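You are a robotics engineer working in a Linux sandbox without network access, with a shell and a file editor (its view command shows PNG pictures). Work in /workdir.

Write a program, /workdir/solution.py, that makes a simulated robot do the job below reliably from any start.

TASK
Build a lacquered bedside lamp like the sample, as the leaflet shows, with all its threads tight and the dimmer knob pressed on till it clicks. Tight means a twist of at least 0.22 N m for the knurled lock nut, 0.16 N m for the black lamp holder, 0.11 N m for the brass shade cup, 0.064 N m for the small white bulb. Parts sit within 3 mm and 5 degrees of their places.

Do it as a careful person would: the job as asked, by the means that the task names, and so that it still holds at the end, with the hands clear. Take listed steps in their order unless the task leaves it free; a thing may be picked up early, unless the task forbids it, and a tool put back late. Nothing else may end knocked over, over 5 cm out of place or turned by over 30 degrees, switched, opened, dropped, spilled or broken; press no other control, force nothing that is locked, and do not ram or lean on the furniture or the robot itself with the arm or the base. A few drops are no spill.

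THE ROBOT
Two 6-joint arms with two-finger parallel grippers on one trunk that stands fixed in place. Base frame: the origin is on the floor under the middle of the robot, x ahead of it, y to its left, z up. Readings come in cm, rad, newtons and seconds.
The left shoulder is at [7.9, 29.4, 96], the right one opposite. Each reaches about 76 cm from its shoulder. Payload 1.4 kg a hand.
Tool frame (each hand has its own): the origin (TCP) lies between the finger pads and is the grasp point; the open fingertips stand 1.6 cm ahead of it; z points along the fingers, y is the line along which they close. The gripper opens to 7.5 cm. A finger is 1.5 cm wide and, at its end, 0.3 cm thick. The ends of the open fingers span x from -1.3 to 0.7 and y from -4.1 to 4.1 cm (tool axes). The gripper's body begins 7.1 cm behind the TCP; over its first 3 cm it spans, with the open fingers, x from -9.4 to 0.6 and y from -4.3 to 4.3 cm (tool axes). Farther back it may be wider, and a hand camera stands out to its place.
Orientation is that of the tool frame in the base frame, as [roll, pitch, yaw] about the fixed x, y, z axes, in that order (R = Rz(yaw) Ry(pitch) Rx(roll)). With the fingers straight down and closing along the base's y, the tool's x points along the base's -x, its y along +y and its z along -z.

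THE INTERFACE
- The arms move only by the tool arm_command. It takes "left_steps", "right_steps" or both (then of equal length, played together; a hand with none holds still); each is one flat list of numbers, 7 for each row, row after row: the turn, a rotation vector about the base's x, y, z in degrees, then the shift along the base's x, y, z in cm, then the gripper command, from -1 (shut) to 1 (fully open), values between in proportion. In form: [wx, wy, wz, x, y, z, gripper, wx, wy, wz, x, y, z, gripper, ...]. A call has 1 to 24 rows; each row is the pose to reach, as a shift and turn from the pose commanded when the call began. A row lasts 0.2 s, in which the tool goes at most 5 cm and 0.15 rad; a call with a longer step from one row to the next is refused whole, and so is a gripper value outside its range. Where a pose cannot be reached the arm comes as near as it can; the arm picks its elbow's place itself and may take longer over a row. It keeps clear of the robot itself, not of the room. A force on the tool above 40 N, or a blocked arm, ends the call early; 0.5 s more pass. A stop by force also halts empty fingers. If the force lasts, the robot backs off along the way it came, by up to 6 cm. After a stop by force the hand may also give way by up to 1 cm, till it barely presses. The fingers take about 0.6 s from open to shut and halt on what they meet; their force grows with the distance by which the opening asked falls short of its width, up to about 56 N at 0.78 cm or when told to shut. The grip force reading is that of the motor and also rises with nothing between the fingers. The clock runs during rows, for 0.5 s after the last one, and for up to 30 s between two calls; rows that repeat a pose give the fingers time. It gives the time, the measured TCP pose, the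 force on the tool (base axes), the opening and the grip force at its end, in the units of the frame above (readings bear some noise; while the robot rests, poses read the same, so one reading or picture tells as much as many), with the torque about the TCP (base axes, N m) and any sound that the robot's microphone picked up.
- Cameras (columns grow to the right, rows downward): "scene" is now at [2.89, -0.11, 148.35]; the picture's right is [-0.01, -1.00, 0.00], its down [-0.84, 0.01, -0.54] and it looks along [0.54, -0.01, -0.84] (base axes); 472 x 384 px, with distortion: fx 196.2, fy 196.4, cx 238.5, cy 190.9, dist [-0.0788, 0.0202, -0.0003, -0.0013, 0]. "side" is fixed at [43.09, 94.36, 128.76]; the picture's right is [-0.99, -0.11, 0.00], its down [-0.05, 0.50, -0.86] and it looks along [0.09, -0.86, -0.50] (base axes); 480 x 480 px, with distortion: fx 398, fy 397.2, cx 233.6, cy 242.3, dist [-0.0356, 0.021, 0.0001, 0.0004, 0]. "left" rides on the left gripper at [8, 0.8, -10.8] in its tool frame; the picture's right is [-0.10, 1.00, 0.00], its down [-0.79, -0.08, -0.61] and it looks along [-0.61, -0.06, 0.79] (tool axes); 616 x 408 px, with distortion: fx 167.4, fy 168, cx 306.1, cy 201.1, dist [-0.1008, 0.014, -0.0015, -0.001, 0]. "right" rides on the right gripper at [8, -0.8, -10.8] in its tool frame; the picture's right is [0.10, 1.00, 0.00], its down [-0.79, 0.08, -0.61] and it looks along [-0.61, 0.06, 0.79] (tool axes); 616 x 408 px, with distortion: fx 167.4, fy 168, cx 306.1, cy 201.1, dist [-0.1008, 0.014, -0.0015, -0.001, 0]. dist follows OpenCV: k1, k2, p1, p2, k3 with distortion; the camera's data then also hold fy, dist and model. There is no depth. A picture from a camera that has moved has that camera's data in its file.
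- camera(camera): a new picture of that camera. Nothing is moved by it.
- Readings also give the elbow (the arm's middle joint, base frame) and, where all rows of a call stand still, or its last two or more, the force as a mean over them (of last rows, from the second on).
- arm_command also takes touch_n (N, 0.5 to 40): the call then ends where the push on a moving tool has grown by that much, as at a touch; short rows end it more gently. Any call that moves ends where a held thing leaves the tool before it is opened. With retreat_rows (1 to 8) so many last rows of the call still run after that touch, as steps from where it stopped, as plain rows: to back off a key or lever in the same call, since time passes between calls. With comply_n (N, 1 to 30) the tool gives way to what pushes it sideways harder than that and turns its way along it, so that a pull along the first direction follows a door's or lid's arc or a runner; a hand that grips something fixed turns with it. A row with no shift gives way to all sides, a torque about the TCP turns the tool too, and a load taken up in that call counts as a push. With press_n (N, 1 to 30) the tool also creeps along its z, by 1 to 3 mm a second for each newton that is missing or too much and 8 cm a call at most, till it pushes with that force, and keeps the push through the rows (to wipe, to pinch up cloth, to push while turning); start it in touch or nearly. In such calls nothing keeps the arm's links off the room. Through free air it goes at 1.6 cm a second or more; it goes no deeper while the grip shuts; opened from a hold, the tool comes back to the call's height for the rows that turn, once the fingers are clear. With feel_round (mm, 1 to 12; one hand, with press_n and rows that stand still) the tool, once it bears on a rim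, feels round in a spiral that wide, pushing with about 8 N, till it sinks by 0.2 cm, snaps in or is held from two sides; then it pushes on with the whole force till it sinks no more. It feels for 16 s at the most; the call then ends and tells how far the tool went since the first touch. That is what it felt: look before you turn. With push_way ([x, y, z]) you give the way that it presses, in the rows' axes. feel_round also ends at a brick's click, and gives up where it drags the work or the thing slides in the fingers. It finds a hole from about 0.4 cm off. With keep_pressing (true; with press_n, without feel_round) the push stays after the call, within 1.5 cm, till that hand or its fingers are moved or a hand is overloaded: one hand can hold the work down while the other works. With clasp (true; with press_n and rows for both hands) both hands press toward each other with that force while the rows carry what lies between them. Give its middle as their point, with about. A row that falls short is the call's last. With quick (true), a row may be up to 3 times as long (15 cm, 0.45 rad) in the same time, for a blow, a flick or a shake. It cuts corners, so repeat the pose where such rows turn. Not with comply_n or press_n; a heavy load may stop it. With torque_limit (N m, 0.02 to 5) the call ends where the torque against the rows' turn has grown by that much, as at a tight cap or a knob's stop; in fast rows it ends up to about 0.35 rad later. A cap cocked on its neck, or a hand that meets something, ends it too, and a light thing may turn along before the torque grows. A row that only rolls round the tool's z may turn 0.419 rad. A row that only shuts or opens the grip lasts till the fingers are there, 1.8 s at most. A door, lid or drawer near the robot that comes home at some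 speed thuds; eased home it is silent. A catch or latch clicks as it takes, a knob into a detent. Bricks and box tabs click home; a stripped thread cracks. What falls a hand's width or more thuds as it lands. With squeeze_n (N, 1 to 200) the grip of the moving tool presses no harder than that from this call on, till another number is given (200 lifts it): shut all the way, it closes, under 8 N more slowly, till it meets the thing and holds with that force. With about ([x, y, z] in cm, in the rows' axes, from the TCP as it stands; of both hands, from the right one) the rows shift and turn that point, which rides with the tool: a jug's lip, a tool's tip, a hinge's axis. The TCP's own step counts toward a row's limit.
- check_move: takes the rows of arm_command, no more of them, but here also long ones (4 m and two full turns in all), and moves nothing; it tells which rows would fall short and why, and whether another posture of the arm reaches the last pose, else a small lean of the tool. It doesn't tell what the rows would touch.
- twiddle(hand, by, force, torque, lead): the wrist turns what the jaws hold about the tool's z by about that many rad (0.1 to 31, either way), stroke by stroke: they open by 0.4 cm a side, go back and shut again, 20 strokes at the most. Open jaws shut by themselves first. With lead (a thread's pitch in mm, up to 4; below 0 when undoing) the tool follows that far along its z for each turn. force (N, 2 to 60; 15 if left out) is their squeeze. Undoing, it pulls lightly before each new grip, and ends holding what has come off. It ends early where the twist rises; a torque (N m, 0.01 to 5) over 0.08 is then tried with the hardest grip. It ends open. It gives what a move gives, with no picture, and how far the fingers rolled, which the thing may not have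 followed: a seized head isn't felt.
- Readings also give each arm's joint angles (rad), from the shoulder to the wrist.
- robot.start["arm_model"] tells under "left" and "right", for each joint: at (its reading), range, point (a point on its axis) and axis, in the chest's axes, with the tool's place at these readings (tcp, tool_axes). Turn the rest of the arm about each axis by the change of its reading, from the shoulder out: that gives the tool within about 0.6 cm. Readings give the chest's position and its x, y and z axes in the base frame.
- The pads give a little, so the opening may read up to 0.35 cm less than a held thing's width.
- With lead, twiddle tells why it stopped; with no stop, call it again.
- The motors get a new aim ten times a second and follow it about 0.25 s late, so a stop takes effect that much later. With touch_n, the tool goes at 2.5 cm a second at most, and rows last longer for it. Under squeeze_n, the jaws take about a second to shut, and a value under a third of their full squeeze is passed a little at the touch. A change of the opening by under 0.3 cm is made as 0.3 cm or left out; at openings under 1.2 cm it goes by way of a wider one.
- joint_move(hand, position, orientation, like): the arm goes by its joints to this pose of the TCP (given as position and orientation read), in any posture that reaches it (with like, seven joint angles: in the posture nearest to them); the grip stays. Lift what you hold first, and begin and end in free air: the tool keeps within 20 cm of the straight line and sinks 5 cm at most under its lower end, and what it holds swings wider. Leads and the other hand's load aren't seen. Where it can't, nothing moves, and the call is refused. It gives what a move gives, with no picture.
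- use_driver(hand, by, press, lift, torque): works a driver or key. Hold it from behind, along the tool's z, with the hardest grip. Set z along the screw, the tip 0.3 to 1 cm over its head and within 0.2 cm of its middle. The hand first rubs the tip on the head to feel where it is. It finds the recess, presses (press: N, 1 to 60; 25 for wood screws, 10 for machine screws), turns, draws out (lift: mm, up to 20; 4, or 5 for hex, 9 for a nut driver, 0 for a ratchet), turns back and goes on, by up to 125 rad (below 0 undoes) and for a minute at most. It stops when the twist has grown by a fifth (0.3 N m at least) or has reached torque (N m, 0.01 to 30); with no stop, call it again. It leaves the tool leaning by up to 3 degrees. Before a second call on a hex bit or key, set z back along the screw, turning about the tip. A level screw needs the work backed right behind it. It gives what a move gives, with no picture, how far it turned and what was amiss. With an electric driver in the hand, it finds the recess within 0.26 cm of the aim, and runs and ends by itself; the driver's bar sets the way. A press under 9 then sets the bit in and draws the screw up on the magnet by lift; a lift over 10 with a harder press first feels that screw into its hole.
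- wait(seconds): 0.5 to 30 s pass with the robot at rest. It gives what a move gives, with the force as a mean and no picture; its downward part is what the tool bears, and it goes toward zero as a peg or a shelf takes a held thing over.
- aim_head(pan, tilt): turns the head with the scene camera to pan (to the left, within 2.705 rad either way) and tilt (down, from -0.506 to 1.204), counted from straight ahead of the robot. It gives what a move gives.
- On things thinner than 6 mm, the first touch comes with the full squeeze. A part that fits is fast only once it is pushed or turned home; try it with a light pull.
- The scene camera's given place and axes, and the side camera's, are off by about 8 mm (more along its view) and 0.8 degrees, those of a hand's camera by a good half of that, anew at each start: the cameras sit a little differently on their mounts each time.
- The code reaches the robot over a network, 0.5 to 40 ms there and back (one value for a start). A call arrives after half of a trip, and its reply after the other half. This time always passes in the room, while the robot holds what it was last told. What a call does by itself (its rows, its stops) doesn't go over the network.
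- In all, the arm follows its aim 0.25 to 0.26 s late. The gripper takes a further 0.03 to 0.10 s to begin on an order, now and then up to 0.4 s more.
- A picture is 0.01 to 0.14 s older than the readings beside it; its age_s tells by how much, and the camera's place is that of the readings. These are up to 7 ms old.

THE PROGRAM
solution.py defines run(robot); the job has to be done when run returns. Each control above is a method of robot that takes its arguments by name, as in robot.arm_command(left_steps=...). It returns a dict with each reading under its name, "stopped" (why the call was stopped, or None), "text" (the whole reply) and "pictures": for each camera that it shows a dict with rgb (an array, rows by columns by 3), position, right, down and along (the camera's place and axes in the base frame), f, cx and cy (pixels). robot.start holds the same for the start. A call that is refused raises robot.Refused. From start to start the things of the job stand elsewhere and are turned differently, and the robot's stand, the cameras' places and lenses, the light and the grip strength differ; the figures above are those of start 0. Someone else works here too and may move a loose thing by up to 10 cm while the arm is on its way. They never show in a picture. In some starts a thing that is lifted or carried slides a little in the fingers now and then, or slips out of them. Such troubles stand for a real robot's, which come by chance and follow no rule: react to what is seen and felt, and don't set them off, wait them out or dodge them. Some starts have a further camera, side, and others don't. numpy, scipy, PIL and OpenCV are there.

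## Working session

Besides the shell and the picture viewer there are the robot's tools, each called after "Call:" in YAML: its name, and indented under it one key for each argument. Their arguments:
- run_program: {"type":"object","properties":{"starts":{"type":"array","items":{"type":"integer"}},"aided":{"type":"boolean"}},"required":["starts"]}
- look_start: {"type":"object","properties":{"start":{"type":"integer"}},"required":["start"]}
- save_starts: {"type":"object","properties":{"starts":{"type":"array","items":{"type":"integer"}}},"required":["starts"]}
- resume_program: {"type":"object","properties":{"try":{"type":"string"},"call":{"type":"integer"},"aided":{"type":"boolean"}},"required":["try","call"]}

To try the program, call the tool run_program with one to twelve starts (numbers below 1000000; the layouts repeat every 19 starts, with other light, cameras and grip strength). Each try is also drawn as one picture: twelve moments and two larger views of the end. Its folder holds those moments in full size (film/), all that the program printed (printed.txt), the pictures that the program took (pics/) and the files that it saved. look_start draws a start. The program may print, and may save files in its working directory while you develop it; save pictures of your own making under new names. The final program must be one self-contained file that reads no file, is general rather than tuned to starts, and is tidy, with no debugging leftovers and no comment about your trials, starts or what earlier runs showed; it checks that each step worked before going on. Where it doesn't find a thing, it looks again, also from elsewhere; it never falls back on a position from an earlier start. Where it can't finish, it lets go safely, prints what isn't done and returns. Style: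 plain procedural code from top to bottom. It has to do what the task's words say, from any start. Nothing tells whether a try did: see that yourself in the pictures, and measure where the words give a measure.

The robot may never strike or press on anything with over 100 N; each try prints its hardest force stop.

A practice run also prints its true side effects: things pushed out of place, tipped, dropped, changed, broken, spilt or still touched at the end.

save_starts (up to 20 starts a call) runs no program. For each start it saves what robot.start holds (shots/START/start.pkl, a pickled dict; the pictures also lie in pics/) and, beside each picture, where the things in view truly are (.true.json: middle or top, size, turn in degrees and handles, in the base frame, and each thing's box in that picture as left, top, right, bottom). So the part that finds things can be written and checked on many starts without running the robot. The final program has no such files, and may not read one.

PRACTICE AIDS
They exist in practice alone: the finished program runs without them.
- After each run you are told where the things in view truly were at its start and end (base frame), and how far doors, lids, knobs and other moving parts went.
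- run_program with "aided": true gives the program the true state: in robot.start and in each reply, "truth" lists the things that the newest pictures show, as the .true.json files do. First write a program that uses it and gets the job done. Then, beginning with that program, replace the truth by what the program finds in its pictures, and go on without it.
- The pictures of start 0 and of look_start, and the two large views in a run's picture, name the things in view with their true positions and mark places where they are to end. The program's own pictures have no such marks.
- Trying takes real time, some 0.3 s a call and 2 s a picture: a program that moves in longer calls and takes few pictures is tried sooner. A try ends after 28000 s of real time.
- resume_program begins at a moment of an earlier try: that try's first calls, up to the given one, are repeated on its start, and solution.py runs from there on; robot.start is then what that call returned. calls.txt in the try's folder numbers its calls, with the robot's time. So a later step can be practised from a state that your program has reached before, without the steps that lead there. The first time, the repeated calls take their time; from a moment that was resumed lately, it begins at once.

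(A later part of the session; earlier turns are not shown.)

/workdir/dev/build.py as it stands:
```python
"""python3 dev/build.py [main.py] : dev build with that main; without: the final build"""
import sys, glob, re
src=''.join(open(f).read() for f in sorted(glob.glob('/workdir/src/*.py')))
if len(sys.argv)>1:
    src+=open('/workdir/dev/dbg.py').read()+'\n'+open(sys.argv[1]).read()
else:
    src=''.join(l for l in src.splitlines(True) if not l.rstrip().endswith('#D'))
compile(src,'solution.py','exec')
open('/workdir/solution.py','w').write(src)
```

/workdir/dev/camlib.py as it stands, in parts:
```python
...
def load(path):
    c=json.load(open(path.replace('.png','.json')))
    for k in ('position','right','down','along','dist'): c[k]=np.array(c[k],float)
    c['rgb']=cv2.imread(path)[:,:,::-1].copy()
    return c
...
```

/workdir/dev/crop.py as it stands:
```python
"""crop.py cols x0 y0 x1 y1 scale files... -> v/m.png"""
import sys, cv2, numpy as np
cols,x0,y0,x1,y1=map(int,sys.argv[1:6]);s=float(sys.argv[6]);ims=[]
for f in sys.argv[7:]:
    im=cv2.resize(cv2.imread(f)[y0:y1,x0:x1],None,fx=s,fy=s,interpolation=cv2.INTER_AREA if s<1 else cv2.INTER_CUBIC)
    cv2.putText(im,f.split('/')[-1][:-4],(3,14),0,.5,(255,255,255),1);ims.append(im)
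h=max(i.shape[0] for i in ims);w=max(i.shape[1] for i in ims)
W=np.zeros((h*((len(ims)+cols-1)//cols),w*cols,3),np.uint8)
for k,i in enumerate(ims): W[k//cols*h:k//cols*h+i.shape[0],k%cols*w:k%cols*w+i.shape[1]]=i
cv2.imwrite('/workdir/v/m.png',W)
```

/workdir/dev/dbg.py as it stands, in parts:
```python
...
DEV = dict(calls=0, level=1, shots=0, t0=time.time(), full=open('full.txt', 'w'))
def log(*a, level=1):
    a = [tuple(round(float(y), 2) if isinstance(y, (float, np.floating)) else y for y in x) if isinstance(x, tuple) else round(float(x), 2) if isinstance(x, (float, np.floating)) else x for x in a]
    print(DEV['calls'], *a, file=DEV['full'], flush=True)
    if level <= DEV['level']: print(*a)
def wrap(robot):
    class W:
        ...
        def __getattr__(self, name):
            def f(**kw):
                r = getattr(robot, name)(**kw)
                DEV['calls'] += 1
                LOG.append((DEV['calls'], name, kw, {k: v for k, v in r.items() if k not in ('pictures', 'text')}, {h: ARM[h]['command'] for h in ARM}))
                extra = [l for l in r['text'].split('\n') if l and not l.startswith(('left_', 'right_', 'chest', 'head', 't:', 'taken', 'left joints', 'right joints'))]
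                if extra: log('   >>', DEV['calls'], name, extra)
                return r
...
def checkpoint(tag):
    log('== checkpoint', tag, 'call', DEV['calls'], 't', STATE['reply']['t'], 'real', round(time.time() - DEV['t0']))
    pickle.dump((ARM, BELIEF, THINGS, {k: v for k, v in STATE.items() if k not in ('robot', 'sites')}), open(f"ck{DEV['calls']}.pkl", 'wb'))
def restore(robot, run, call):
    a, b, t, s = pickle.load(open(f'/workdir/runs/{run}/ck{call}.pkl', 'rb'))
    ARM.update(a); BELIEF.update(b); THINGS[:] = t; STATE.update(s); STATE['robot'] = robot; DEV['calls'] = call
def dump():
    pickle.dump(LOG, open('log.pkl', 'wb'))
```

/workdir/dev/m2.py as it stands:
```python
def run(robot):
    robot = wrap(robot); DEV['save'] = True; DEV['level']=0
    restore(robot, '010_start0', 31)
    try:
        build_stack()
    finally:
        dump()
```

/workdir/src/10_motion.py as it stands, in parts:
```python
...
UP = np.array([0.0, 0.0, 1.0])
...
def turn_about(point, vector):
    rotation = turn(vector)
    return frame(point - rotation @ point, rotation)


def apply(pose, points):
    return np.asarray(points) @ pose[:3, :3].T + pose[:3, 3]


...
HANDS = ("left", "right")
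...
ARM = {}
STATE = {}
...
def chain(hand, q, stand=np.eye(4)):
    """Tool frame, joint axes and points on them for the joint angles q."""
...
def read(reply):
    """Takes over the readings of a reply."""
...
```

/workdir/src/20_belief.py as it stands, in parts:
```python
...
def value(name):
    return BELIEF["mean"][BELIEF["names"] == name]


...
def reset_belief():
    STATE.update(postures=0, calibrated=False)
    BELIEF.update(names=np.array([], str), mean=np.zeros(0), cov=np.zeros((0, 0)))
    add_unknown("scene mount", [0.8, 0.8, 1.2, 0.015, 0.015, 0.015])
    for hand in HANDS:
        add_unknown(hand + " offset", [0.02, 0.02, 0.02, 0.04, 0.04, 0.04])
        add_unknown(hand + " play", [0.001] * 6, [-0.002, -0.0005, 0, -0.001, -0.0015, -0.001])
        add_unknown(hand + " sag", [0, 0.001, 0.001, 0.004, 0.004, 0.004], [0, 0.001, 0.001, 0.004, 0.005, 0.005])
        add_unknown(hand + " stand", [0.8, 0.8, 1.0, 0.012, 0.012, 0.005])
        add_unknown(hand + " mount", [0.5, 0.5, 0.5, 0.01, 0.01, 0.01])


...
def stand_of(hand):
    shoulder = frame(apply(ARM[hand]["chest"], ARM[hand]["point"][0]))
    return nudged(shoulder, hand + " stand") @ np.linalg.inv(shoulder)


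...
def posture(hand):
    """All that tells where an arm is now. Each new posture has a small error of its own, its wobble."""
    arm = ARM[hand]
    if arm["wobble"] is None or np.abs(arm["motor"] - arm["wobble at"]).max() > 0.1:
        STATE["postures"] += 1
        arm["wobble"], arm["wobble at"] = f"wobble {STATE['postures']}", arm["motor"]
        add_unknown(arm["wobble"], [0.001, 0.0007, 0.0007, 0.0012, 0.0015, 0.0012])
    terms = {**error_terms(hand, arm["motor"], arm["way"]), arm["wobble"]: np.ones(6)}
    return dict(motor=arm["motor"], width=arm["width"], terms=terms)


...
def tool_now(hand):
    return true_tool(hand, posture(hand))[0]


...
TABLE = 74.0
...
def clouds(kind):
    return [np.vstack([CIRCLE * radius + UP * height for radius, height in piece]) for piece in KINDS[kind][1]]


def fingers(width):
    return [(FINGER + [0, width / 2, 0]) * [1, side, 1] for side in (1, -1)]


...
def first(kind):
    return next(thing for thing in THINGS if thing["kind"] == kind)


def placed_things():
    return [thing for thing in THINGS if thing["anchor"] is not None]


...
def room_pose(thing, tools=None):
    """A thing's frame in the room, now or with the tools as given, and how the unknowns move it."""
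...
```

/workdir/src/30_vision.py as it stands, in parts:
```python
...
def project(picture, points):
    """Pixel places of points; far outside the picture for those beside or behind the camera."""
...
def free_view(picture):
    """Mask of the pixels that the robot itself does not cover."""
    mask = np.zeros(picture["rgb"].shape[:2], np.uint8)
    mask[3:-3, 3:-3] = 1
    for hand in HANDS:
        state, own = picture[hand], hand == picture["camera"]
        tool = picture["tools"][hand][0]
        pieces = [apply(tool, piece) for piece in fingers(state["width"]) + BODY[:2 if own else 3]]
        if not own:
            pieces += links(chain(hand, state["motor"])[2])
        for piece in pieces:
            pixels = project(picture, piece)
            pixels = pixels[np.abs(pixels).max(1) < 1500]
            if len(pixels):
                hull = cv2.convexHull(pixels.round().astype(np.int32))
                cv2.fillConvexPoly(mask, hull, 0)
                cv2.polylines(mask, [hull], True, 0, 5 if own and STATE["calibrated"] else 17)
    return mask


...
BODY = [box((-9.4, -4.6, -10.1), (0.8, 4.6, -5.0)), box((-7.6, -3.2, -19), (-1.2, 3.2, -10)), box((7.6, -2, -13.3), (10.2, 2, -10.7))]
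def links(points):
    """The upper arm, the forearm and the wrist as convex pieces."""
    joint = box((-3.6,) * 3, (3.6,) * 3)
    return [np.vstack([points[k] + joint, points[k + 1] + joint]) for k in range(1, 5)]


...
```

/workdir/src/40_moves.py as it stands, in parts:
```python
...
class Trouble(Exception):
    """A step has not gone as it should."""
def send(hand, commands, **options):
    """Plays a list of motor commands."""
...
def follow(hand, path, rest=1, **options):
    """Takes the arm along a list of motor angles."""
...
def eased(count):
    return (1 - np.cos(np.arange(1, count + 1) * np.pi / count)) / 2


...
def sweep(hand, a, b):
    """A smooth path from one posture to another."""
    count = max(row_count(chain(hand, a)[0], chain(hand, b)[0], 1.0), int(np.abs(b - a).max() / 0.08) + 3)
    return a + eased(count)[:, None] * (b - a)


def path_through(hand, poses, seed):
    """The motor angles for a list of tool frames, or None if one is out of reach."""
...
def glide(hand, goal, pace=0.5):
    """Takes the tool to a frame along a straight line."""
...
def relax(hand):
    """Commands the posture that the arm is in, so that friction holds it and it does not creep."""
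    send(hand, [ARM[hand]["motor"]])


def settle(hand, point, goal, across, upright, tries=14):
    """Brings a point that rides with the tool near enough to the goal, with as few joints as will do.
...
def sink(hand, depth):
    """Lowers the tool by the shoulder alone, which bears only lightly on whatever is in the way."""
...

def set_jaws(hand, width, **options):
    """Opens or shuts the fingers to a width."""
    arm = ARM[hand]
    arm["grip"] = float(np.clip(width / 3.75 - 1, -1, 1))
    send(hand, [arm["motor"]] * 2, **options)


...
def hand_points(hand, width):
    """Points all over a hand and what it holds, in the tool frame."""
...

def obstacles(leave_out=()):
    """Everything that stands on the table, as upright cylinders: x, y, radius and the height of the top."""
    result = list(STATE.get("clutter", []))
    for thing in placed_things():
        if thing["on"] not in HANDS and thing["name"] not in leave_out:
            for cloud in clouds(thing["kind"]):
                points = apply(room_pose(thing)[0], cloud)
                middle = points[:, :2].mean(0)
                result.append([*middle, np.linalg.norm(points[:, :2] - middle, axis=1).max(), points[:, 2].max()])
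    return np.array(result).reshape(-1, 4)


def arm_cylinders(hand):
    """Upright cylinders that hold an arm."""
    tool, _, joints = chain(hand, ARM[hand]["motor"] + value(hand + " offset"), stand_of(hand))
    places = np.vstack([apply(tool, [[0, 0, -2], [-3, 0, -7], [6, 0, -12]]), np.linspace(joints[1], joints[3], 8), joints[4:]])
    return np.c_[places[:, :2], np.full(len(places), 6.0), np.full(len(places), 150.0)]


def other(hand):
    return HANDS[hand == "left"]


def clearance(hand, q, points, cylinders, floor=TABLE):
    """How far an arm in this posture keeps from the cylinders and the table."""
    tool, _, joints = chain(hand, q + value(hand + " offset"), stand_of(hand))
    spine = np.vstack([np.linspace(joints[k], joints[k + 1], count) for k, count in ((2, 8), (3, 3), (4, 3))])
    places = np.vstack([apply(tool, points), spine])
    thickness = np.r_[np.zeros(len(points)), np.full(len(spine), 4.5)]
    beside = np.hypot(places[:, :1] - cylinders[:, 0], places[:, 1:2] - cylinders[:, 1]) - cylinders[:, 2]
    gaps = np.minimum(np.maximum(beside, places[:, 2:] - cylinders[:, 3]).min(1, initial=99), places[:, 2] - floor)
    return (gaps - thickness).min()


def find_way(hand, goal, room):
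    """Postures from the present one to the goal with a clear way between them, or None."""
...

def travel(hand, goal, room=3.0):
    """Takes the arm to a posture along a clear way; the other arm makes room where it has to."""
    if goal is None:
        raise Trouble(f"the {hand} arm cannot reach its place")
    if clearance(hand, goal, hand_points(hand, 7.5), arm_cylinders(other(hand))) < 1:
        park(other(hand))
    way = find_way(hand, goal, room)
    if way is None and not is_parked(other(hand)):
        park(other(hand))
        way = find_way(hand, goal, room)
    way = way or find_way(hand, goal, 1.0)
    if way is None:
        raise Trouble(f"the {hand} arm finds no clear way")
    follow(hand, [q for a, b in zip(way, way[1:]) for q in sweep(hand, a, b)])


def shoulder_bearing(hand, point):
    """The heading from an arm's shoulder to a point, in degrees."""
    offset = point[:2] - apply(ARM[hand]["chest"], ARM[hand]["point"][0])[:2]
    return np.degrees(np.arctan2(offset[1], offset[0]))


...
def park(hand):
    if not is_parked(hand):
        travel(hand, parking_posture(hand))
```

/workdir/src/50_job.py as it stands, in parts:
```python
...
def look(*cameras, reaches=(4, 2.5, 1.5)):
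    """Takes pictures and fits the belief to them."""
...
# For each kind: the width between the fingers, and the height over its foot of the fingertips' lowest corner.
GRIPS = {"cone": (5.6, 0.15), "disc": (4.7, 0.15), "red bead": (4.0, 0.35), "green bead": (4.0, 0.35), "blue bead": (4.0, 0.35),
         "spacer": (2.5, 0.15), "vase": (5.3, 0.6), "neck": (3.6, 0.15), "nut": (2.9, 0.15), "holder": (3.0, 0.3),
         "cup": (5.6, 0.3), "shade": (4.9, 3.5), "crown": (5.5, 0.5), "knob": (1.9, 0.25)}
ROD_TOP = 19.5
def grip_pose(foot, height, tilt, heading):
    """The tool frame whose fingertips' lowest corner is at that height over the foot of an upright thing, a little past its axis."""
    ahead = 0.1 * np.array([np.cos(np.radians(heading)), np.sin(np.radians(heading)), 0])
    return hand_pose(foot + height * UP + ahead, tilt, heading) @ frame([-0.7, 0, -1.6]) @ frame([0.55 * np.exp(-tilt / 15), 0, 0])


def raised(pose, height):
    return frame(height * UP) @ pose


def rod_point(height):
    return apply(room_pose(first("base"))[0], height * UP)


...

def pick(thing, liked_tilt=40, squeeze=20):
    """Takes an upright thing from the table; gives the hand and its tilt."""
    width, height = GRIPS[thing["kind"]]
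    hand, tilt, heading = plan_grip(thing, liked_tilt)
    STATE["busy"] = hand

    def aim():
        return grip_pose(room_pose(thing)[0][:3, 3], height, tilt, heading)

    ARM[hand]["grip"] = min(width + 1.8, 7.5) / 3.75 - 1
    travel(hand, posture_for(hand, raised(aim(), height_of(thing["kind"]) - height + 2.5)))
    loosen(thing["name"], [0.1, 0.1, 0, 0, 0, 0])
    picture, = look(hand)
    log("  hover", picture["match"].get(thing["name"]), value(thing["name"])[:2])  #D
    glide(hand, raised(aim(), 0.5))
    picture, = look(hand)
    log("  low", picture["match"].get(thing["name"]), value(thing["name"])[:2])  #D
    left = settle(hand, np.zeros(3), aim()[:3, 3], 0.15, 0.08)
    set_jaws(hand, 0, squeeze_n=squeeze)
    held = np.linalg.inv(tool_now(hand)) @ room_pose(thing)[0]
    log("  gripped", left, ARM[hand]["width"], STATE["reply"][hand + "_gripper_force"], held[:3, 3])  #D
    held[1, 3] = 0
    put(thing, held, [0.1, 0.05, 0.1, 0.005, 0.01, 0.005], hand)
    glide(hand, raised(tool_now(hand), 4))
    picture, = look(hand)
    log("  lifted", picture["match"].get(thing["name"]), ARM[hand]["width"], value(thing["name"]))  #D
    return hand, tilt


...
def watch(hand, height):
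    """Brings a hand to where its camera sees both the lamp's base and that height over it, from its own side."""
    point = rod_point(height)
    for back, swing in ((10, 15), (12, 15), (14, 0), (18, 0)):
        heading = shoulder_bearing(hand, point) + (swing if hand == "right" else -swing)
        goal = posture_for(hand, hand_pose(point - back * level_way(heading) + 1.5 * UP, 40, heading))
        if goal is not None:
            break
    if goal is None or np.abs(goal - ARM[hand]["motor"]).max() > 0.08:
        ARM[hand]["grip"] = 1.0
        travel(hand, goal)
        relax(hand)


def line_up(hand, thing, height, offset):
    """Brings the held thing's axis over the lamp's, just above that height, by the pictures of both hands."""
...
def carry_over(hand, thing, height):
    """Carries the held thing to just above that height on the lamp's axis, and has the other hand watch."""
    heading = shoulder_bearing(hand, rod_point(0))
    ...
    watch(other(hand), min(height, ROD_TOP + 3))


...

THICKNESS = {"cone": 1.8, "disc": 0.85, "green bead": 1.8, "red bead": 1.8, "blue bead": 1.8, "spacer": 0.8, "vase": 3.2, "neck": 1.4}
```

```bash
cd /workdir && python3 - <<'E'
m=open('src/40_moves.py').read()
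m=m.replace('''    arm = ARM[hand]
    arm["grip"] = float(np.clip(width / 3.75 - 1, -1, 1))
    send(hand, [arm["motor"]] * 2, **options)''','''    arm = ARM[hand]
    if np.abs(arm["command"] - arm["motor"]).max() > 0.005:
        relax(hand)
    arm["grip"] = grip_for(width)
    send(hand, [arm["command"]] * 2, **options)''')
m=m.replace('''def set_jaws(''','''def grip_for(width):
    return float(np.clip(width / 3.75 - 1, -1, 1))


def set_jaws(''')
i=m.index('def obstacles(');j=m.index('def other(')
m=m[:i]+'''def obstacles(leave_out=()):
    """Everything that stands on the table, as upright cylinders: x, y, radius, and the heights of top and bottom."""
    result = list(STATE.get("clutter", []))
    for thing in placed_things():
        if thing["on"] not in HANDS and thing["name"] not in leave_out:
            for cloud in clouds(thing["kind"]):
                points = apply(room_pose(thing)[0], cloud)
                middle = points[:, :2].mean(0)
                result.append([*middle, np.linalg.norm(points[:, :2] - middle, axis=1).max(), points[:, 2].max(), TABLE])
    return np.array(result).reshape(-1, 5)


def arm_cylinders(hand):
    """Upright cylinders that hold an arm."""
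    tool, _, joints = chain(hand, ARM[hand]["motor"] + value(hand + " offset"), stand_of(hand))
    places = np.vstack([apply(tool, [[0, 0, 0], [-2, 0, -4], [-4.5, 0, -8], [8.9, 0, -12]]), joints[4:], np.linspace(joints[1], joints[3], 8),
                        np.linspace(joints[2], joints[3], 5)])
    radii = np.r_[4, 5, 5.5, 2.5, np.full(len(places) - 4, 5.0)]
    return np.c_[places[:, :2], radii, places[:, 2] + radii, places[:, 2] - radii]


'''+m[j:]
m=m.replace('''    gaps = np.minimum(np.maximum(beside, places[:, 2:] - cylinders[:, 3]).min(1, initial=99), places[:, 2] - floor)''','''    beyond = np.maximum(places[:, 2:] - cylinders[:, 3], cylinders[:, 4] - places[:, 2:])
    gaps = np.minimum(np.maximum(beside, beyond).min(1, initial=99), places[:, 2] - floor)''')
i=m.index('def travel(');j=m.index('def shoulder_bearing(')
m=m[:i]+'''def arms_gap(hand, goal):
    return clearance(hand, goal, hand_points(hand, 7.5), arm_cylinders(other(hand)), 0)


def travel(hand, goal, room=3.0):
    """Takes an arm to a posture along a clear way; for the working arm the other one makes room."""
    if goal is None:
        raise Trouble(f"the {hand} arm cannot reach its place")
    way = find_way(hand, goal, room) if arms_gap(hand, goal) > 1 else None
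    if way is None and hand == STATE["busy"]:
        park(other(hand))
    way = way or find_way(hand, goal, room) or find_way(hand, goal, 1.0)
    if way is None:
        raise Trouble(f"the {hand} arm finds no clear way")
    follow(hand, [q for a, b in zip(way, way[1:]) for q in sweep(hand, a, b)])


'''+m[j:]
open('src/40_moves.py','w').write(m)

s=open('src/50_job.py').read()
s=s.replace('''        if goal is not None:
            break
    if goal is None''','''        if goal is not None and arms_gap(hand, goal) > 1.5:
            log("    watch", back, swing, arms_gap(hand, goal), level=2)  #D
            break
    if goal is None''')
s=s.replace('ARM[hand]["grip"] = min(width + 1.8, 7.5) / 3.75 - 1','ARM[hand]["grip"] = grip_for(width + 1.8)')
s=s.replace('''    glide(hand, raised(aim(), 0.5))
''','''    glide(hand, raised(aim(), 0.7))
''')
s=s.replace('''    left = settle(hand, np.zeros(3), aim()[:3, 3], 0.15, 0.08)
''','''    left = come_down(hand, aim()[:3, 3])
''')
s=s.replace('''def pick(''','''def come_down(hand, goal):
    """Brings the tool from just above onto a point near the table, along the shoulder's arc."""
    tool, axes, points = chain(hand, ARM[hand]["motor"])
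    arc = np.cross(axes[1], tool[:3, 3] - points[1])
    settle(hand, np.zeros(3), goal + 0.7 * arc / arc[2], 0.2, 0.3)
    return settle(hand, np.zeros(3), goal, 0.17, 0.15)


def pick(''')
s=s.replace('0.15), "disc": (4.7, 0.15)','0.13), "disc": (4.7, 0.13)').replace('"spacer": (2.5, 0.15)','"spacer": (2.5, 0.13)').replace('"neck": (3.6, 0.15), "nut": (2.9, 0.15)','"neck": (3.6, 0.13), "nut": (2.9, 0.13)')
open('src/50_job.py','w').write(s)
b=open('src/20_belief.py').read().replace('STATE.update(postures=0, calibrated=False)','STATE.update(postures=0, calibrated=False, busy=None)')
open('src/20_belief.py','w').write(b)
E
python3 dev/build.py dev/m2.py
```

```text
(no output)
```

Call:
resume_program:
  try: "010_start0"
  call: 31

```text
start 0: the program ran to its end; ended at 560 s after 359 calls; force stops 0; side effects: none; picture: runs/015_start0/film.png
truly, at the start (base frame, cm): red cone middle [37.6, 9.6, 74.9], turned 43.0 degrees; yellow disc middle [44.5, 44.5, 74.4], turned -46.0 degrees; green bead middle [68.5, 36.2, 74.9], turned -47.0 degrees; brass spacer middle [56.9, 34.2, 74.4], turned 66.0 degrees; black vase middle [54.0, 25.7, 75.6], turned -28.0 degrees; brass spacer middle [52.7, 41.0, 74.4], turned 56.0 degrees; red bead middle [44.0, 21.2, 74.9], turned -10.0 degrees; yellow disc middle [40.2, 31.5, 74.4], turned -21.0 degrees; blue bead middle [66.5, 44.6, 74.9], turned -105.0 degrees; green neck middle [68.5, 10.5, 74.7], turned 16.0 degrees; amber lamp shade middle [55.9, -27.6, 77.9], turned -107.0 degrees; black shade crown middle [59.2, -13.8, 75.0], turned 63.0 degrees; knurled lock nut middle [43.4, -3.7, 74.4], turned 81.0 degrees; black lamp holder middle [52.7, -37.5, 75.7], turned 28.0 degrees; brass shade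 cup middle [67.4, -3.2, 74.7], turned -7.0 degrees; small white bulb middle [44.3, -37.1, 75.3], turned -118.0 degrees
truly, at the end (base frame, cm): red cone middle [54.9, 5.0, 77.4], turned 45.0 degrees; yellow disc middle [54.9, 5.0, 88.0], turned -100.0 degrees; green bead middle [55.1, 5.0, 80.1], turned -81.0 degrees; brass spacer middle [55.0, 5.0, 85.4], turned 38.0 degrees; black vase middle [55.0, 5.0, 83.4], turned -48.0 degrees; brass spacer middle [55.1, 5.0, 81.4], turned 22.0 degrees; red bead middle [54.9, 5.0, 86.7], turned -26.0 degrees; yellow disc middle [55.0, 5.0, 78.7], turned -50.0 degrees; blue bead middle [54.9, 5.0, 89.4], turned -145.0 degrees; green neck middle [54.9, 5.0, 91.0], turned 8.0 degrees; amber lamp shade middle [55.9, -27.6, 77.9], turned -107.0 degrees; black shade crown middle [59.2, -13.8, 75.0], turned 63.0 degrees; knurled lock nut middle [43.4, -3.7, 74.4], turned 81.0 degrees; black lamp holder middle [52.7, -37.5, 75.7], turned 28.0 degrees; brass shade cup middle [67.4, -3.2, 74.7], turned -7.0 degrees; small white bulb middle [44.3, -37.1, 75.3], turned -118.0 degrees
```

```bash
cd /workdir && grep -v "settle\|via" runs/015_start0/full.txt | cut -c1-200 | head -120; grep -c settle runs/015_start0/full.txt
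```

```text
31   plan cone 0 (0.4, 'left', 41, -33.34)
33   hover (0.83, 36) [0.02 0.02]
35   low (0.75, 36) [0.01 0.02]
39   gripped True 5.42 16.6 [ 0.75 -0.08  1.59]
41   lifted (0.65, 20) 5.42 [-0.04  0.01  0.01  0.    0.   -0.  ]
43     watch 12 15 1.7
48   over (0.51, 22) (0.84, 17) (0.21, 8) (0.9, 35) [-0.04  0.03  0.02  0.    0.   -0.  ] [54.87  4.41 74.  ] 0.31
50   sunk [-0.02 -0.03 -0.05] 30.08
51   sunk [-0.04 -0.03 -0.05] 31.71
55   over (0.54, 23) (0.83, 17) None (0.9, 35) [-0.06  0.03  0.02  0.    0.   -0.  ] [54.88  4.4  74.  ] 0.08
59   sunk [ 0.25 -0.18  0.6 ] 19.93
64   placed None [0. 0. 0.] [54.88  4.39 74.  ]
64 == checkpoint cone 0 call 64 t 96.8 real 45
64   plan disc 1 (0.1, 'left', 41, 1.78)
66   hover (0.8, 36) [0.03 0.06]
68   low (0.7, 36) [0.03 0.05]
73   gripped True 4.78 15.9 [0.83 0.04 1.61]
75   lifted (0.85, 25) 4.78 [-0.01  0.02 -0.01  0.   -0.   -0.  ]
77     watch 12 15 1.78
80   over (0.58, 24) (0.87, 15) None (0.86, 35) [-0.04  0.02 -0.04 -0.   -0.01  0.  ] [54.89  4.39 74.  ] 0.08
84   sunk [0.1  0.   0.46] 22.91
89   placed None [0. 0. 0.] [54.89  4.38 74.  ]
89 == checkpoint disc 1 call 89 t 133.5 real 78
89   plan green bead 2 (0.1, 'left', 41, 4.96)
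91   hover (0.63, 36) [ 0.06 -0.01]
93   low (0.52, 36) [ 0.07 -0.02]
101   gripped True 4.1 16.8 [ 1.13 -0.07  1.84]
103   lifted (0.73, 26) 4.1 [-0.02  0.02 -0.01  0.    0.   -0.  ]
105     watch 12 15 1.85
108   over (0.34, 21) (0.89, 16) None (0.87, 31) [-0.01 -0.01 -0.01 -0.    0.    0.  ] [54.89  4.38 74.  ] 0.13
111   sunk [ 0.05 -0.05  0.87] 21.73
116   placed (0.94, 10) [ 0. -0.  0.] [54.89  4.37 74.  ]
116 == checkpoint green bead 2 call 116 t 173.2 real 114
116   plan spacer 3 (0.1, 'left', 41, 12.5)
118   hover (0.89, 36) [0.01 0.02]
120   low (0.63, 36) [0.02 0.01]
124   gripped True 2.47 16.3 [ 0.78 -0.05  1.55]
126   lifted (0.93, 12) 2.47 [-0.01  0.01 -0.    0.   -0.   -0.  ]
128     watch 12 15 1.81
131   over (0.28, 15) (0.9, 17) None (0.87, 31) [-0.    0.01 -0.    0.   -0.   -0.  ] [54.9   4.39 74.  ] 0.19
136   sunk [ 0.08 -0.03  0.76] 20.76
141   placed None [0. 0. 0.] [54.89  4.37 74.  ]
141 == checkpoint spacer 3 call 141 t 210.4 real 150
141   plan vase 4 (0.1, 'left', 41, -5.8)
143   hover (0.68, 36) [ 0.11 -0.01]
145   low (0.56, 36) [ 0.11 -0.02]
150   gripped True 5.51 16.2 [1.23 0.07 1.87]
152   lifted (0.51, 26) 5.51 [ 0.    0.01  0.01  0.   -0.   -0.  ]
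154     watch 12 15 1.81
157   over (0.55, 24) (0.94, 17) (0.13, 6) (0.9, 31) [-0.02  0.01 -0.02  0.    0.   -0.  ] [54.89  4.38 74.  ] 0.33
171   sunk [ 0.08 -0.03  0.66] 19.66
176   placed (0.91, 24) [-0.01  0.01 -0.01] [54.89  4.37 74.  ]
176 == checkpoint vase 4 call 176 t 260.4 real 202
176   plan spacer 5 (0.1, 'left', 41, 4.03)
178   hover (0.93, 36) [ 0.05 -0.03]
180   low (0.65, 36) [ 0.05 -0.02]
186   gripped True 2.48 16.2 [ 0.98 -0.04  1.67]
188   lifted (0.79, 24) 2.48 [-0.    0.   -0.01  0.   -0.   -0.  ]
190     watch 12 15 1.83
193   over (0.44, 19) (0.91, 12) None (0.87, 31) [-0.01  0.   -0.01  0.   -0.   -0.  ] [54.9   4.38 74.  ] 0.23
202   sunk [ 0.09 -0.04  0.59] 23.08
207   placed (0.76, 7) [ 0.01 -0.01 -0.02] [54.89  4.37 74.  ]
207 == checkpoint spacer 5 call 207 t 305.0 real 251
207   plan red bead 6 (0.1, 'left', 41, -13.72)
209   hover (0.59, 36) [ 0.06 -0.03]
211   low (0.49, 36) [ 0.07 -0.02]
216   gripped True 3.94 16.2 [ 0.83 -0.08  1.73]
218   lifted (0.65, 20) 3.94 [-0.01  0.01  0.01  0.    0.   -0.  ]
220     watch 12 15 1.73
223   over (0.35, 23) (0.86, 11) None (0.86, 31) [-0.01 -0.    0.01 -0.    0.    0.  ] [54.89  4.38 74.  ] 0.05
224   sunk [ 0.06 -0.07  0.63] 19.75
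229   placed (0.86, 20) [-0.02  0.01 -0.03] [54.88  4.38 74.  ]
229 == checkpoint red bead 6 call 229 t 336.2 real 285
229   plan disc 7 (0.1, 'left', 41, 19.92)
231   hover (0.76, 36) [ 0.01 -0.01]
233   low (0.7, 36) [-0.01 -0.01]
237   gripped True 4.59 16.5 [0.68 0.02 1.65]
239   lifted (0.85, 26) 4.59 [-0.08  0.02 -0.03 -0.   -0.    0.  ]
242     watch 12 15 1.81
245   over (0.71, 22) (0.88, 13) None (0.9, 31) [-0.1   0.02 -0.05 -0.   -0.    0.  ] [54.88  4.39 74.  ] 0.25
262   over (0.7, 22) (0.73, 12) None (0.77, 31) [-0.11  0.01 -0.05 -0.   -0.    0.  ] [54.91  4.42 74.  ] 0.18
269   sunk [ 0.05 -0.03 -0.04] 30.87
270   sunk [ 0.05 -0.01 -0.04] 31.46
274   over (0.6, 22) (0.92, 13) None (0.86, 31) [-0.1   0.   -0.04 -0.   -0.    0.  ] [54.88  4.4  74.  ] 0.08
282   sunk [ 0.13 -0.08  0.05] 30.29
283   sunk [ 0.14 -0.09  0.35] 25.23
287   over (0.62, 22) (0.86, 14) None (0.88, 31) [-0.13 -0.01 -0.06 -0.    0.    0.  ] [54.89  4.4  74.  ] 0.22
299   sunk [ 0.03  0.14 -0.08] 35.69
300   sunk [ 0.02  0.13 -0.05] 35.33
304   over (0.68, 21) (0.88, 13) None (0.89, 31) [-0.13 -0.02 -0.05 -0.   -0.    0.  ] [54.89  4.4  74.  ] 0.31
306   sunk [-0.1  -0.15 -0.04] 34.38
307   sunk [-0.12 -0.14 -0.05] 36.53
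311   over (0.7, 22) (0.89, 13) None (0.9, 31) [-0.12 -0.04 -0.04 -0.   -0.    0.  ] [54.88  4.38 74.  ] 0.29
317   sunk [0.21 0.02 0.01] 33.38
318   sunk [0.24 0.   0.77] 20.16
323   placed (0.68, 17) [-0.   -0.   -0.03] [54.88  4.39 74.  ]
323 == checkpoint disc 7 call 323 t 461.4 real 442
323   plan blue bead 8 (0.1, 'left', 41, 12.84)
326   hover (0.48, 36) [0.07 0.03]
328   low (0.48, 36) [0.07 0.02]
334   gripped True 4.06 16.2 [1.06 0.01 1.74]
336   lifted (0.65, 26) 4.06 [ 0.04  0.01  0.02  0.   -0.   -0.  ]
338     watch 12 15 1.79
341   over (0.41, 22) (0.9, 13) None (0.88, 31) [ 0.04 -0.03  0.02  0.   -0.   -0.  ] [54.89  4.4  74.  ] 0.16
347   sunk [ 0.03 -0.03  0.86] 18.8
352   placed (0.68, 13) [-0.    0.    0.01] [54.89  4.4  74.  ]
352 == checkpoint blue bead 8 call 352 t 505.0 real 494
352   plan neck 9 (1.08, 'left', 47, -18.01)
355   hover (0.68, 36) [-0.    0.04]
357   low (0.5, 36) [-0.02  0.02]
364   gripped True 3.55 16.2 [ 0.96 -0.02  1.54]
366   lifted (0.67, 24) 3.55 [ 0.03  0.01  0.01  0.    0.   -0.  ]
368     watch 12 15 1.83
371   over (0.53, 19) (0.8, 7) None (0.89, 31) [ 0.04  0.01  0.01  0.    0.   -0.  ] [54.89  4.4  74.  ] 0.25
378   sunk [-0.03 -0.03  0.15] 33.92
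379   sunk [-0.04 -0.02  0.16] 33.19
383   over (0.58, 20) (0.92, 6) None (0.89, 31) [ 0.05  0.    0.03  0.    0.   -0.  ] [54.89  4.39 74.  ] 0.09
385   sunk [ 0.15 -0.11  0.79] 20.32
390   placed (0.53, 14) [-0.01  0.01  0.  ] [54.89  4.39 74.  ]
390 == checkpoint neck 9 call 390 t 560.0 real 568
160
```

```bash
cd /workdir && ls runs/015_start0/o*.jpg | tail -4 | xargs python3 dev/crop.py 4 460 250 780 760 1.0
```

```text
(no output)
```

View /workdir/v/m.png

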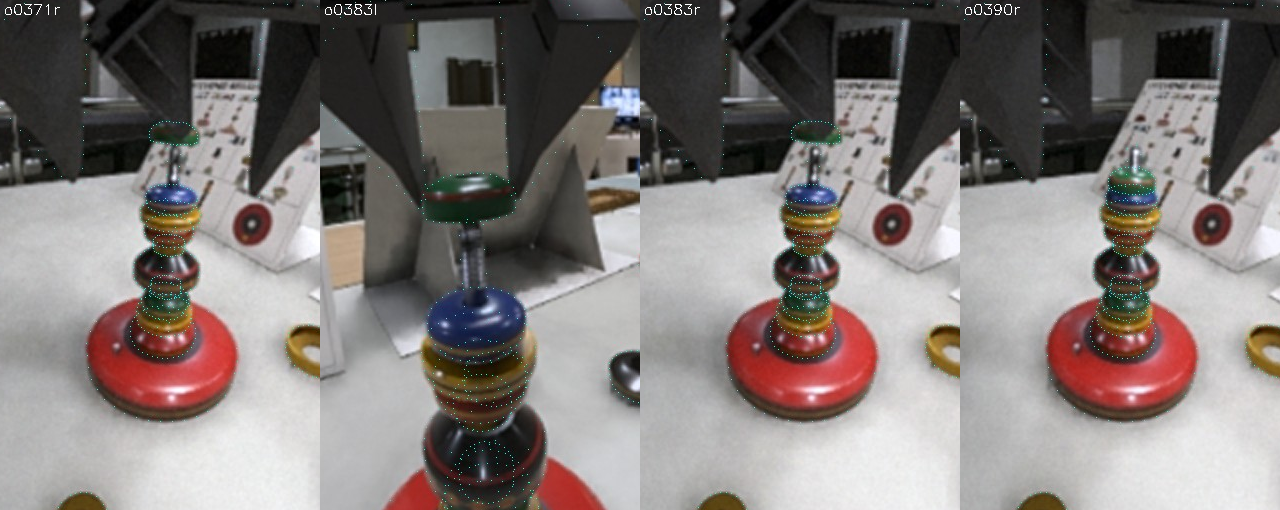

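```bash
cd /workdir
python3 - <<'E'
v=open('src/30_vision.py').read()
old=v[v.index('        pieces = [apply(tool, piece) for piece in fingers(state["width"])'):v.index('    return mask\n')]
new='''        pieces = [apply(tool, piece) for piece in fingers(state["width"]) + BODY[:2 if own else 3]]
        if not own:
            pieces += links(chain(hand, state["motor"])[2])
        for k, piece in enumerate(pieces):
            pixels = project(picture, piece)
            pixels = pixels[np.abs(pixels).max(1) < 1500]
            if len(pixels):
                hull = cv2.convexHull(pixels.round().astype(np.int32))
                cv2.fillConvexPoly(mask, hull, 0)
                cv2.polylines(mask, [hull], True, 0, 2 + own if k < 4 and STATE["calibrated"] else 17)
'''
v=v.replace(old,new)
open('src/30_vision.py','w').write(v)
s=open('src/50_job.py').read()
s=s.replace('"disc": 0.85','"disc": 0.9')
open('src/50_job.py','w').write(s)
d=open('dev/dbg.py').read()
d=d.replace("                DEV['calls'] += 1\n","                DEV['calls'] += 1\n                if r.get('truth'): DEV['truth'] = r['truth']\n")
d+='''def true(word):
    T = DEV.get('truth') or []
    T = T['things'] if isinstance(T, dict) else T
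    return [{k: v for k, v in t.items() if k not in ('name', 'box', 'size')} for t in T if word in t['name']]
'''
open('dev/dbg.py','w').write(d)
E
cat > dev/m2.py <<'E'
def swing(hand, foot, height, tilt, a, b, drop=0.0, pace=9.0):
    n = int(abs(b-a)/pace*1.5)+3
    poses=[grip_pose(foot-drop*s*UP, height, tilt, a+s*(b-a)) for s in eased(n)]
    path=path_through(hand,poses,ARM[hand]['motor'])
    follow(hand,path)
def run(robot):
    robot = wrap(robot); DEV['save'] = True; DEV['level']=1
    restore(robot, '015_start0', 390)
    try:
        nut=first('nut')
        hand,tilt=pick(nut,45)
        carry_over(hand,nut,ROD_TOP)
        line_up(hand,nut,ROD_TOP,0)
        checkpoint('nut over')
        for k in range(2):
            sink(hand, room_pose(nut)[0][2, 3] - rod_point(ROD_TOP-1.0)[2])
            look(other(hand))
            log('sunk',rod_point(ROD_TOP)-room_pose(nut)[0][:3,3],(ARM[hand]["command"] - ARM[hand]["motor"])[1] * 1000,true('nut'))
        checkpoint('nut down')
        hd=shoulder_bearing(hand,rod_point(0))
        z=room_pose(nut)[0][2,3]
        T=tool_now(hand); c=rod_point(0)
        path=path_through(hand,[raised(turn_about(c,-np.radians(50)*s*UP)@T,-.4) for s in eased(12)],ARM[hand]['motor'])
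        follow(hand,path); look(other(hand))
        log('turned',rod_point(ROD_TOP)-room_pose(nut)[0][:3,3],true('nut'),STATE['reply'][hand+'_wrist_torque'])
        set_jaws(hand,4.5); look(other(hand)); log(true('nut'))
        checkpoint('released')
    finally:
        dump()
E
python3 dev/build.py dev/m2.py
```

```text
(no output)
```

Call:
resume_program:
  try: "015_start0"
  call: 390
  aided: true

```text
start 0: the program crashed; ended at 585 s after 14 calls; force stops 0; side effects: none; picture: runs/016_start0/film.png
truly, at the start (base frame, cm): red cone middle [37.6, 9.6, 74.9], turned 43.0 degrees; yellow disc middle [44.5, 44.5, 74.4], turned -46.0 degrees; green bead middle [68.5, 36.2, 74.9], turned -47.0 degrees; brass spacer middle [56.9, 34.2, 74.4], turned 66.0 degrees; black vase middle [54.0, 25.7, 75.6], turned -28.0 degrees; brass spacer middle [52.7, 41.0, 74.4], turned 56.0 degrees; red bead middle [44.0, 21.2, 74.9], turned -10.0 degrees; yellow disc middle [40.2, 31.5, 74.4], turned -21.0 degrees; blue bead middle [66.5, 44.6, 74.9], turned -105.0 degrees; green neck middle [68.5, 10.5, 74.7], turned 16.0 degrees; amber lamp shade middle [55.9, -27.6, 77.9], turned -107.0 degrees; black shade crown middle [59.2, -13.8, 75.0], turned 63.0 degrees; knurled lock nut middle [43.4, -3.7, 74.4], turned 81.0 degrees; black lamp holder middle [52.7, -37.5, 75.7], turned 28.0 degrees; brass shade cup middle [67.4, -3.2, 74.7], turned -7.0 degrees; small white bulb middle [44.3, -37.1, 75.3], turned -118.0 degrees
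truly, at the end (base frame, cm): red cone middle [54.9, 5.0, 77.4], turned 45.0 degrees; yellow disc middle [55.1, 5.0, 86.2], turned -100.0 degrees; green bead middle [55.1, 5.0, 80.1], turned -81.0 degrees; brass spacer middle [55.0, 5.1, 85.4], turned 34.0 degrees; black vase middle [54.9, 5.0, 83.4], turned -48.0 degrees; brass spacer middle [55.1, 5.0, 81.4], turned 22.0 degrees; red bead middle [67.7, -2.2, 75.5], turned 52.0 degrees; yellow disc middle [55.0, 5.0, 78.7], turned -50.0 degrees; blue bead middle [55.0, 5.0, 87.6], turned -144.0 degrees; green neck middle [54.9, 5.0, 89.2], turned 9.0 degrees; amber lamp shade middle [55.9, -27.6, 77.9], turned -107.0 degrees; black shade crown middle [59.2, -13.8, 75.0], turned 63.0 degrees; knurled lock nut middle [53.7, -2.4, 75.4], turned 29.0 degrees; black lamp holder middle [52.7, -37.5, 75.7], turned 28.0 degrees; brass shade cup middle [67.4, -3.2, 74.7], turned -7.0 degrees; small white bulb middle [44.3, -37.1, 75.3], turned -118.0 degrees
  plan nut 10 (0.1, 'left', 44, -42.56)
  hover (0.91, 36) [0.04 0.  ]
  low (0.75, 36) [ 0.04 -0.  ]
  gripped True 2.91 16.5 [0.75 0.07 1.62]
  lifted (0.87, 19) 2.91 [ 0.02  0.01  0.01  0.   -0.   -0.  ]
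   >> 403 arm_command ['stopped in row 7 (left hand): the held thing left the tool; the commanded pose is now the measured one']
Traceback (most recent call last):
  File "solution.py", line 1227, in run
    carry_over(hand,nut,ROD_TOP)
    ~~~~~~~~~~^^^^^^^^^^^^^^^^^^
  File "solution.py", line 1135, in carry_over
    travel(hand, posture_for(hand, carrying_pose(thing, rod_point(height + 2.0), heading)))
    ~~~~~~^^^^^^^^^^^^^^^^^^^^^^^^^^^^^^^^^^^^^^^^^^^^^^^^^^^^^^^^^^^^^^^^^^^^^^^^^^^^^^^^^
  File "solution.py", line 920, in travel
    follow(hand, [q for a, b in zip(way, way[1:]) for q in sweep(hand, a, b)])
    ~~~~~~^^^^^^^^^^^^^^^^^^^^^^^^^^^^^^^^^^^^^^^^^^^^^^^^^^^^^^^^^^^^^^^^^^^^
  File "solution.py", line 731, in follow
    send(hand, commands[1:] + commands[-1:] * rest, **options)
    ~~~~^^^^^^^^^^^^^^^^^^^^^^^^^^^^^^^^^^^^^^^^^^^^^^^^^^^^^^
  File "solution.py", line 706, in send
    raise Trouble(f"the {hand} arm was stopped: {reply['stopped']}")
<run_path>.Trouble: the left arm was stopped: stopped in row 7 (left hand): the held thing left the tool; the commanded pose is now the measured one
```

```bash
cd /workdir; cut -c1-200 runs/016_start0/full.txt; tail -16 runs/016_start0/calls.txt; ls runs/016_start0 runs/016_start0/film; grep -n "^390 \|^229 \|^31 " runs/015_start0/calls.txt runs/016_start0/calls.txt
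```

```text
390   plan nut 10 (0.1, 'left', 44, -42.56)
391     via [ 50.12   2.83 101.72]
393   hover (0.91, 36) [0.04 0.  ]
395   low (0.75, 36) [ 0.04 -0.  ]
395     settle [ 0.37 -0.52  0.22] [  6.3   21.34   5.96 -15.51  11.2  -13.12]
396     settle [ 0.19 -0.07 -0.09] [  2.17   0.92  -1.01 -24.01  -9.57  -0.58]
397     settle [ 0.15 -0.04 -0.1 ] [ 1.71 -0.98  3.09 14.11 14.91  1.27]
397     settle [-0.07  0.16 -0.8 ] [ 1.71 -0.98  3.09 14.11 14.91  1.27]
398     settle [ 0.1  -0.02  0.1 ] [ -0.29  20.96  -1.11 -21.6    0.49  -1.72]
400   gripped True 2.91 16.5 [0.75 0.07 1.62]
402   lifted (0.87, 19) 2.91 [ 0.02  0.01  0.01  0.   -0.   -0.  ]
402     via [ 50.19  -4.09 101.18]
403    >> 403 arm_command ['stopped in row 7 (left hand): the held thing left the tool; the commanded pose is now the measured one']
389 560.6 s arm_command
390 560.7 s camera
391 566.1 s arm_command
392 570.5 s arm_command
393 570.5 s camera
394 572.2 s arm_command
395 572.2 s camera
396 573.5 s arm_command
397 575.2 s arm_command
398 576.3 s arm_command
399 577.1 s arm_command
400 579.4 s arm_command
401 581.2 s arm_command
402 581.2 s camera
403 583.9 s arm_command
404 584.6 s joint_move
runs/016_start0:
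calls.txt
film
film.png
full.txt
log.pkl
o0393l.jpg
o0395l.jpg
o0402l.jpg
p0393.pkl
p0395.pkl
p0402.pkl
pics
printed.txt
solution.py

runs/016_start0/film:
00_48s.png
01_75s.png
02_93s.png
03_125s.png
04_149s.png
05_188s.png
06_222s.png
07_275s.png
08_327s.png
09_404s.png
10_475s.png
11_585s.png
runs/015_start0/calls.txt:31:31 48.5 s camera
runs/015_start0/calls.txt:229:229 336.2 s camera
runs/015_start0/calls.txt:390:390 560.1 s camera
runs/016_start0/calls.txt:31:31 48.5 s camera
runs/016_start0/calls.txt:229:229 336.3 s camera
runs/016_start0/calls.txt:390:390 560.7 s camera
```

View /workdir/runs/016_start0/film.png

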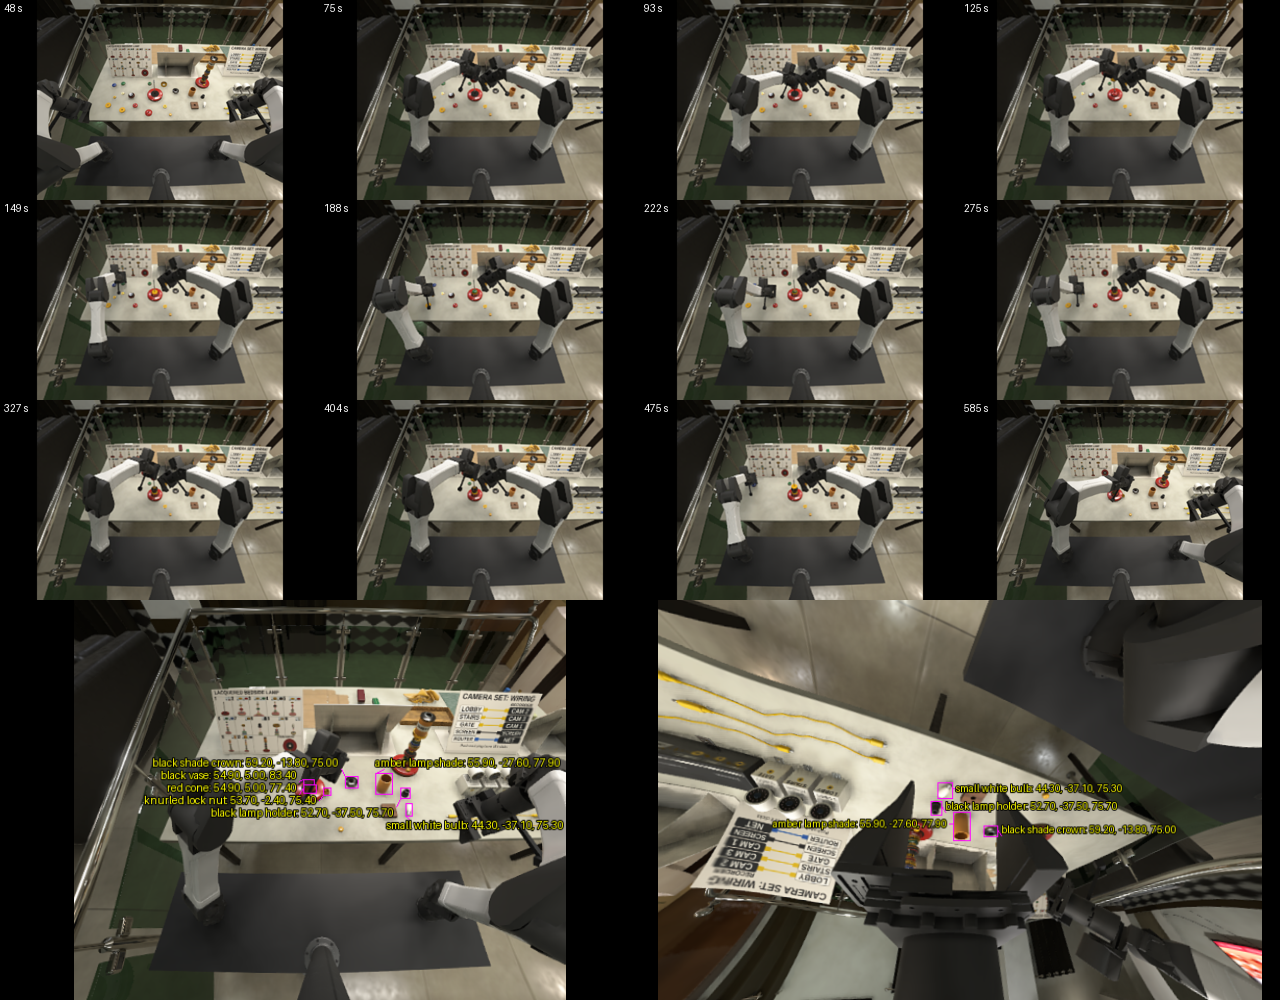

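```bash
cd /workdir && cat > /tmp/t4.py <<'E'
exec(open('/workdir/dev/off.py').read())
L=pickle.load(open('runs/016_start0/log.pkl','rb'))
for c,name,kw,rep,cmd in L[-5:]:
    if name=='camera': print([t for t in rep.get('truth',[]) if 'nut' in t['name']]);continue
    print(c,name,{k:v for k,v in rep.items() if k.startswith('left') or k=='t'})
print(np.array(L[-2][2]['left_steps']).reshape(-1,7)[:10].round(1))
E
python3 /tmp/t4.py; python3 dev/crop.py 3 440 280 800 620 1.1 runs/016_start0/o0*.jpg
```

```text
400 arm_command {'t': 579.4, 'left_position': [43.35, -2.76, 75.06], 'left_orientation': [-3.115, 0.728, 2.433], 'left_force': [0.8, -0.9, 0.2], 'left_mean force': [0.68, -0.66, 0.05], 'left_wrist_torque': [0.04, 0.08, 0.0], 'left_width': 2.91, 'left_gripper_force': 16.5, 'left_joint angles': [0.712, 0.771, 0.0, 1.892, -0.25, 1.546, 0.002], 'left_elbow': [21.49, 16.71, 114.89], "left joints allow a turn about the tool's z of": [2.094, -2.094]}
401 arm_command {'t': 581.2, 'left_position': [43.25, -2.47, 78.8], 'left_orientation': [-3.115, 0.721, 2.435], 'left_force': [-0.1, -0.2, -4.1], 'left_wrist_torque': [-0.07, -0.03, 0.05], 'left_width': 2.91, 'left_gripper_force': 16.3, 'left_joint angles': [0.709, 0.663, 0.0, 1.888, -0.131, 1.545, 0.0], 'left_elbow': [19.92, 18.1, 116.78], "left joints allow a turn about the tool's z of": [2.094, -2.094]}
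[{'name': 'knurled lock nut', 'centre': [43.1, -3.4, 78.1], 'size': [3.0, 2.9, 0.9], 'yaw': 80.0, 'tilt': 1, 'foot_top_z': [77.7, 78.6]}]
403 arm_command {'t': 583.9, 'left_position': [49.01, -4.58, 92.52], 'left_orientation': [3.128, 0.846, 2.435], 'left_force': [1.0, -1.1, -1.9], 'left_wrist_torque': [-0.11, -0.03, -0.02], 'left_width': 1.12, 'left_gripper_force': 0.2, 'left_joint angles': [0.677, 0.55, 0.0, 1.532, 0.213, 1.564, -0.019], 'left_elbow': [18.31, 20.1, 118.52], "left joints allow a turn about the tool's z of": [2.094, -2.094]}
404 joint_move {'t': 584.6, 'left_position': [48.92, -4.66, 92.47], 'left_orientation': [3.129, 0.845, 2.435], 'left_force': [0.6, -0.2, -0.6], 'left_wrist_torque': [0.01, -0.02, 0.01], 'left_width': 0.0, 'left_gripper_force': 6.4, 'left_joint angles': [0.679, 0.552, 0.0, 1.531, 0.215, 1.562, -0.019], 'left_elbow': [18.31, 20.1, 118.52]}
[[ 0.1  0.2  0.3  0.2  0.2  0.1 -1. ]
 [ 0.3 -0.7  0.9  0.9  0.1  1.3 -1. ]
 [-0.2 -1.6  1.2  1.9 -0.4  3.2 -1. ]
 [-0.8 -2.7  1.5  3.  -0.8  5.8 -1. ]
 [-1.4 -4.   1.8  4.1 -1.1  8.8 -1. ]
 [-2.1 -5.4  2.2  5.  -1.3 12.1 -1. ]
 [-2.7 -6.6  2.6  5.7 -1.2 15.3 -1. ]
 [-3.2 -7.8  3.   6.1 -1.  18.2 -1. ]
 [-3.6 -8.7  3.2  6.2 -0.8 20.4 -1. ]
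 [-3.9 -9.2  3.4  6.3 -0.6 21.8 -1. ]]
```

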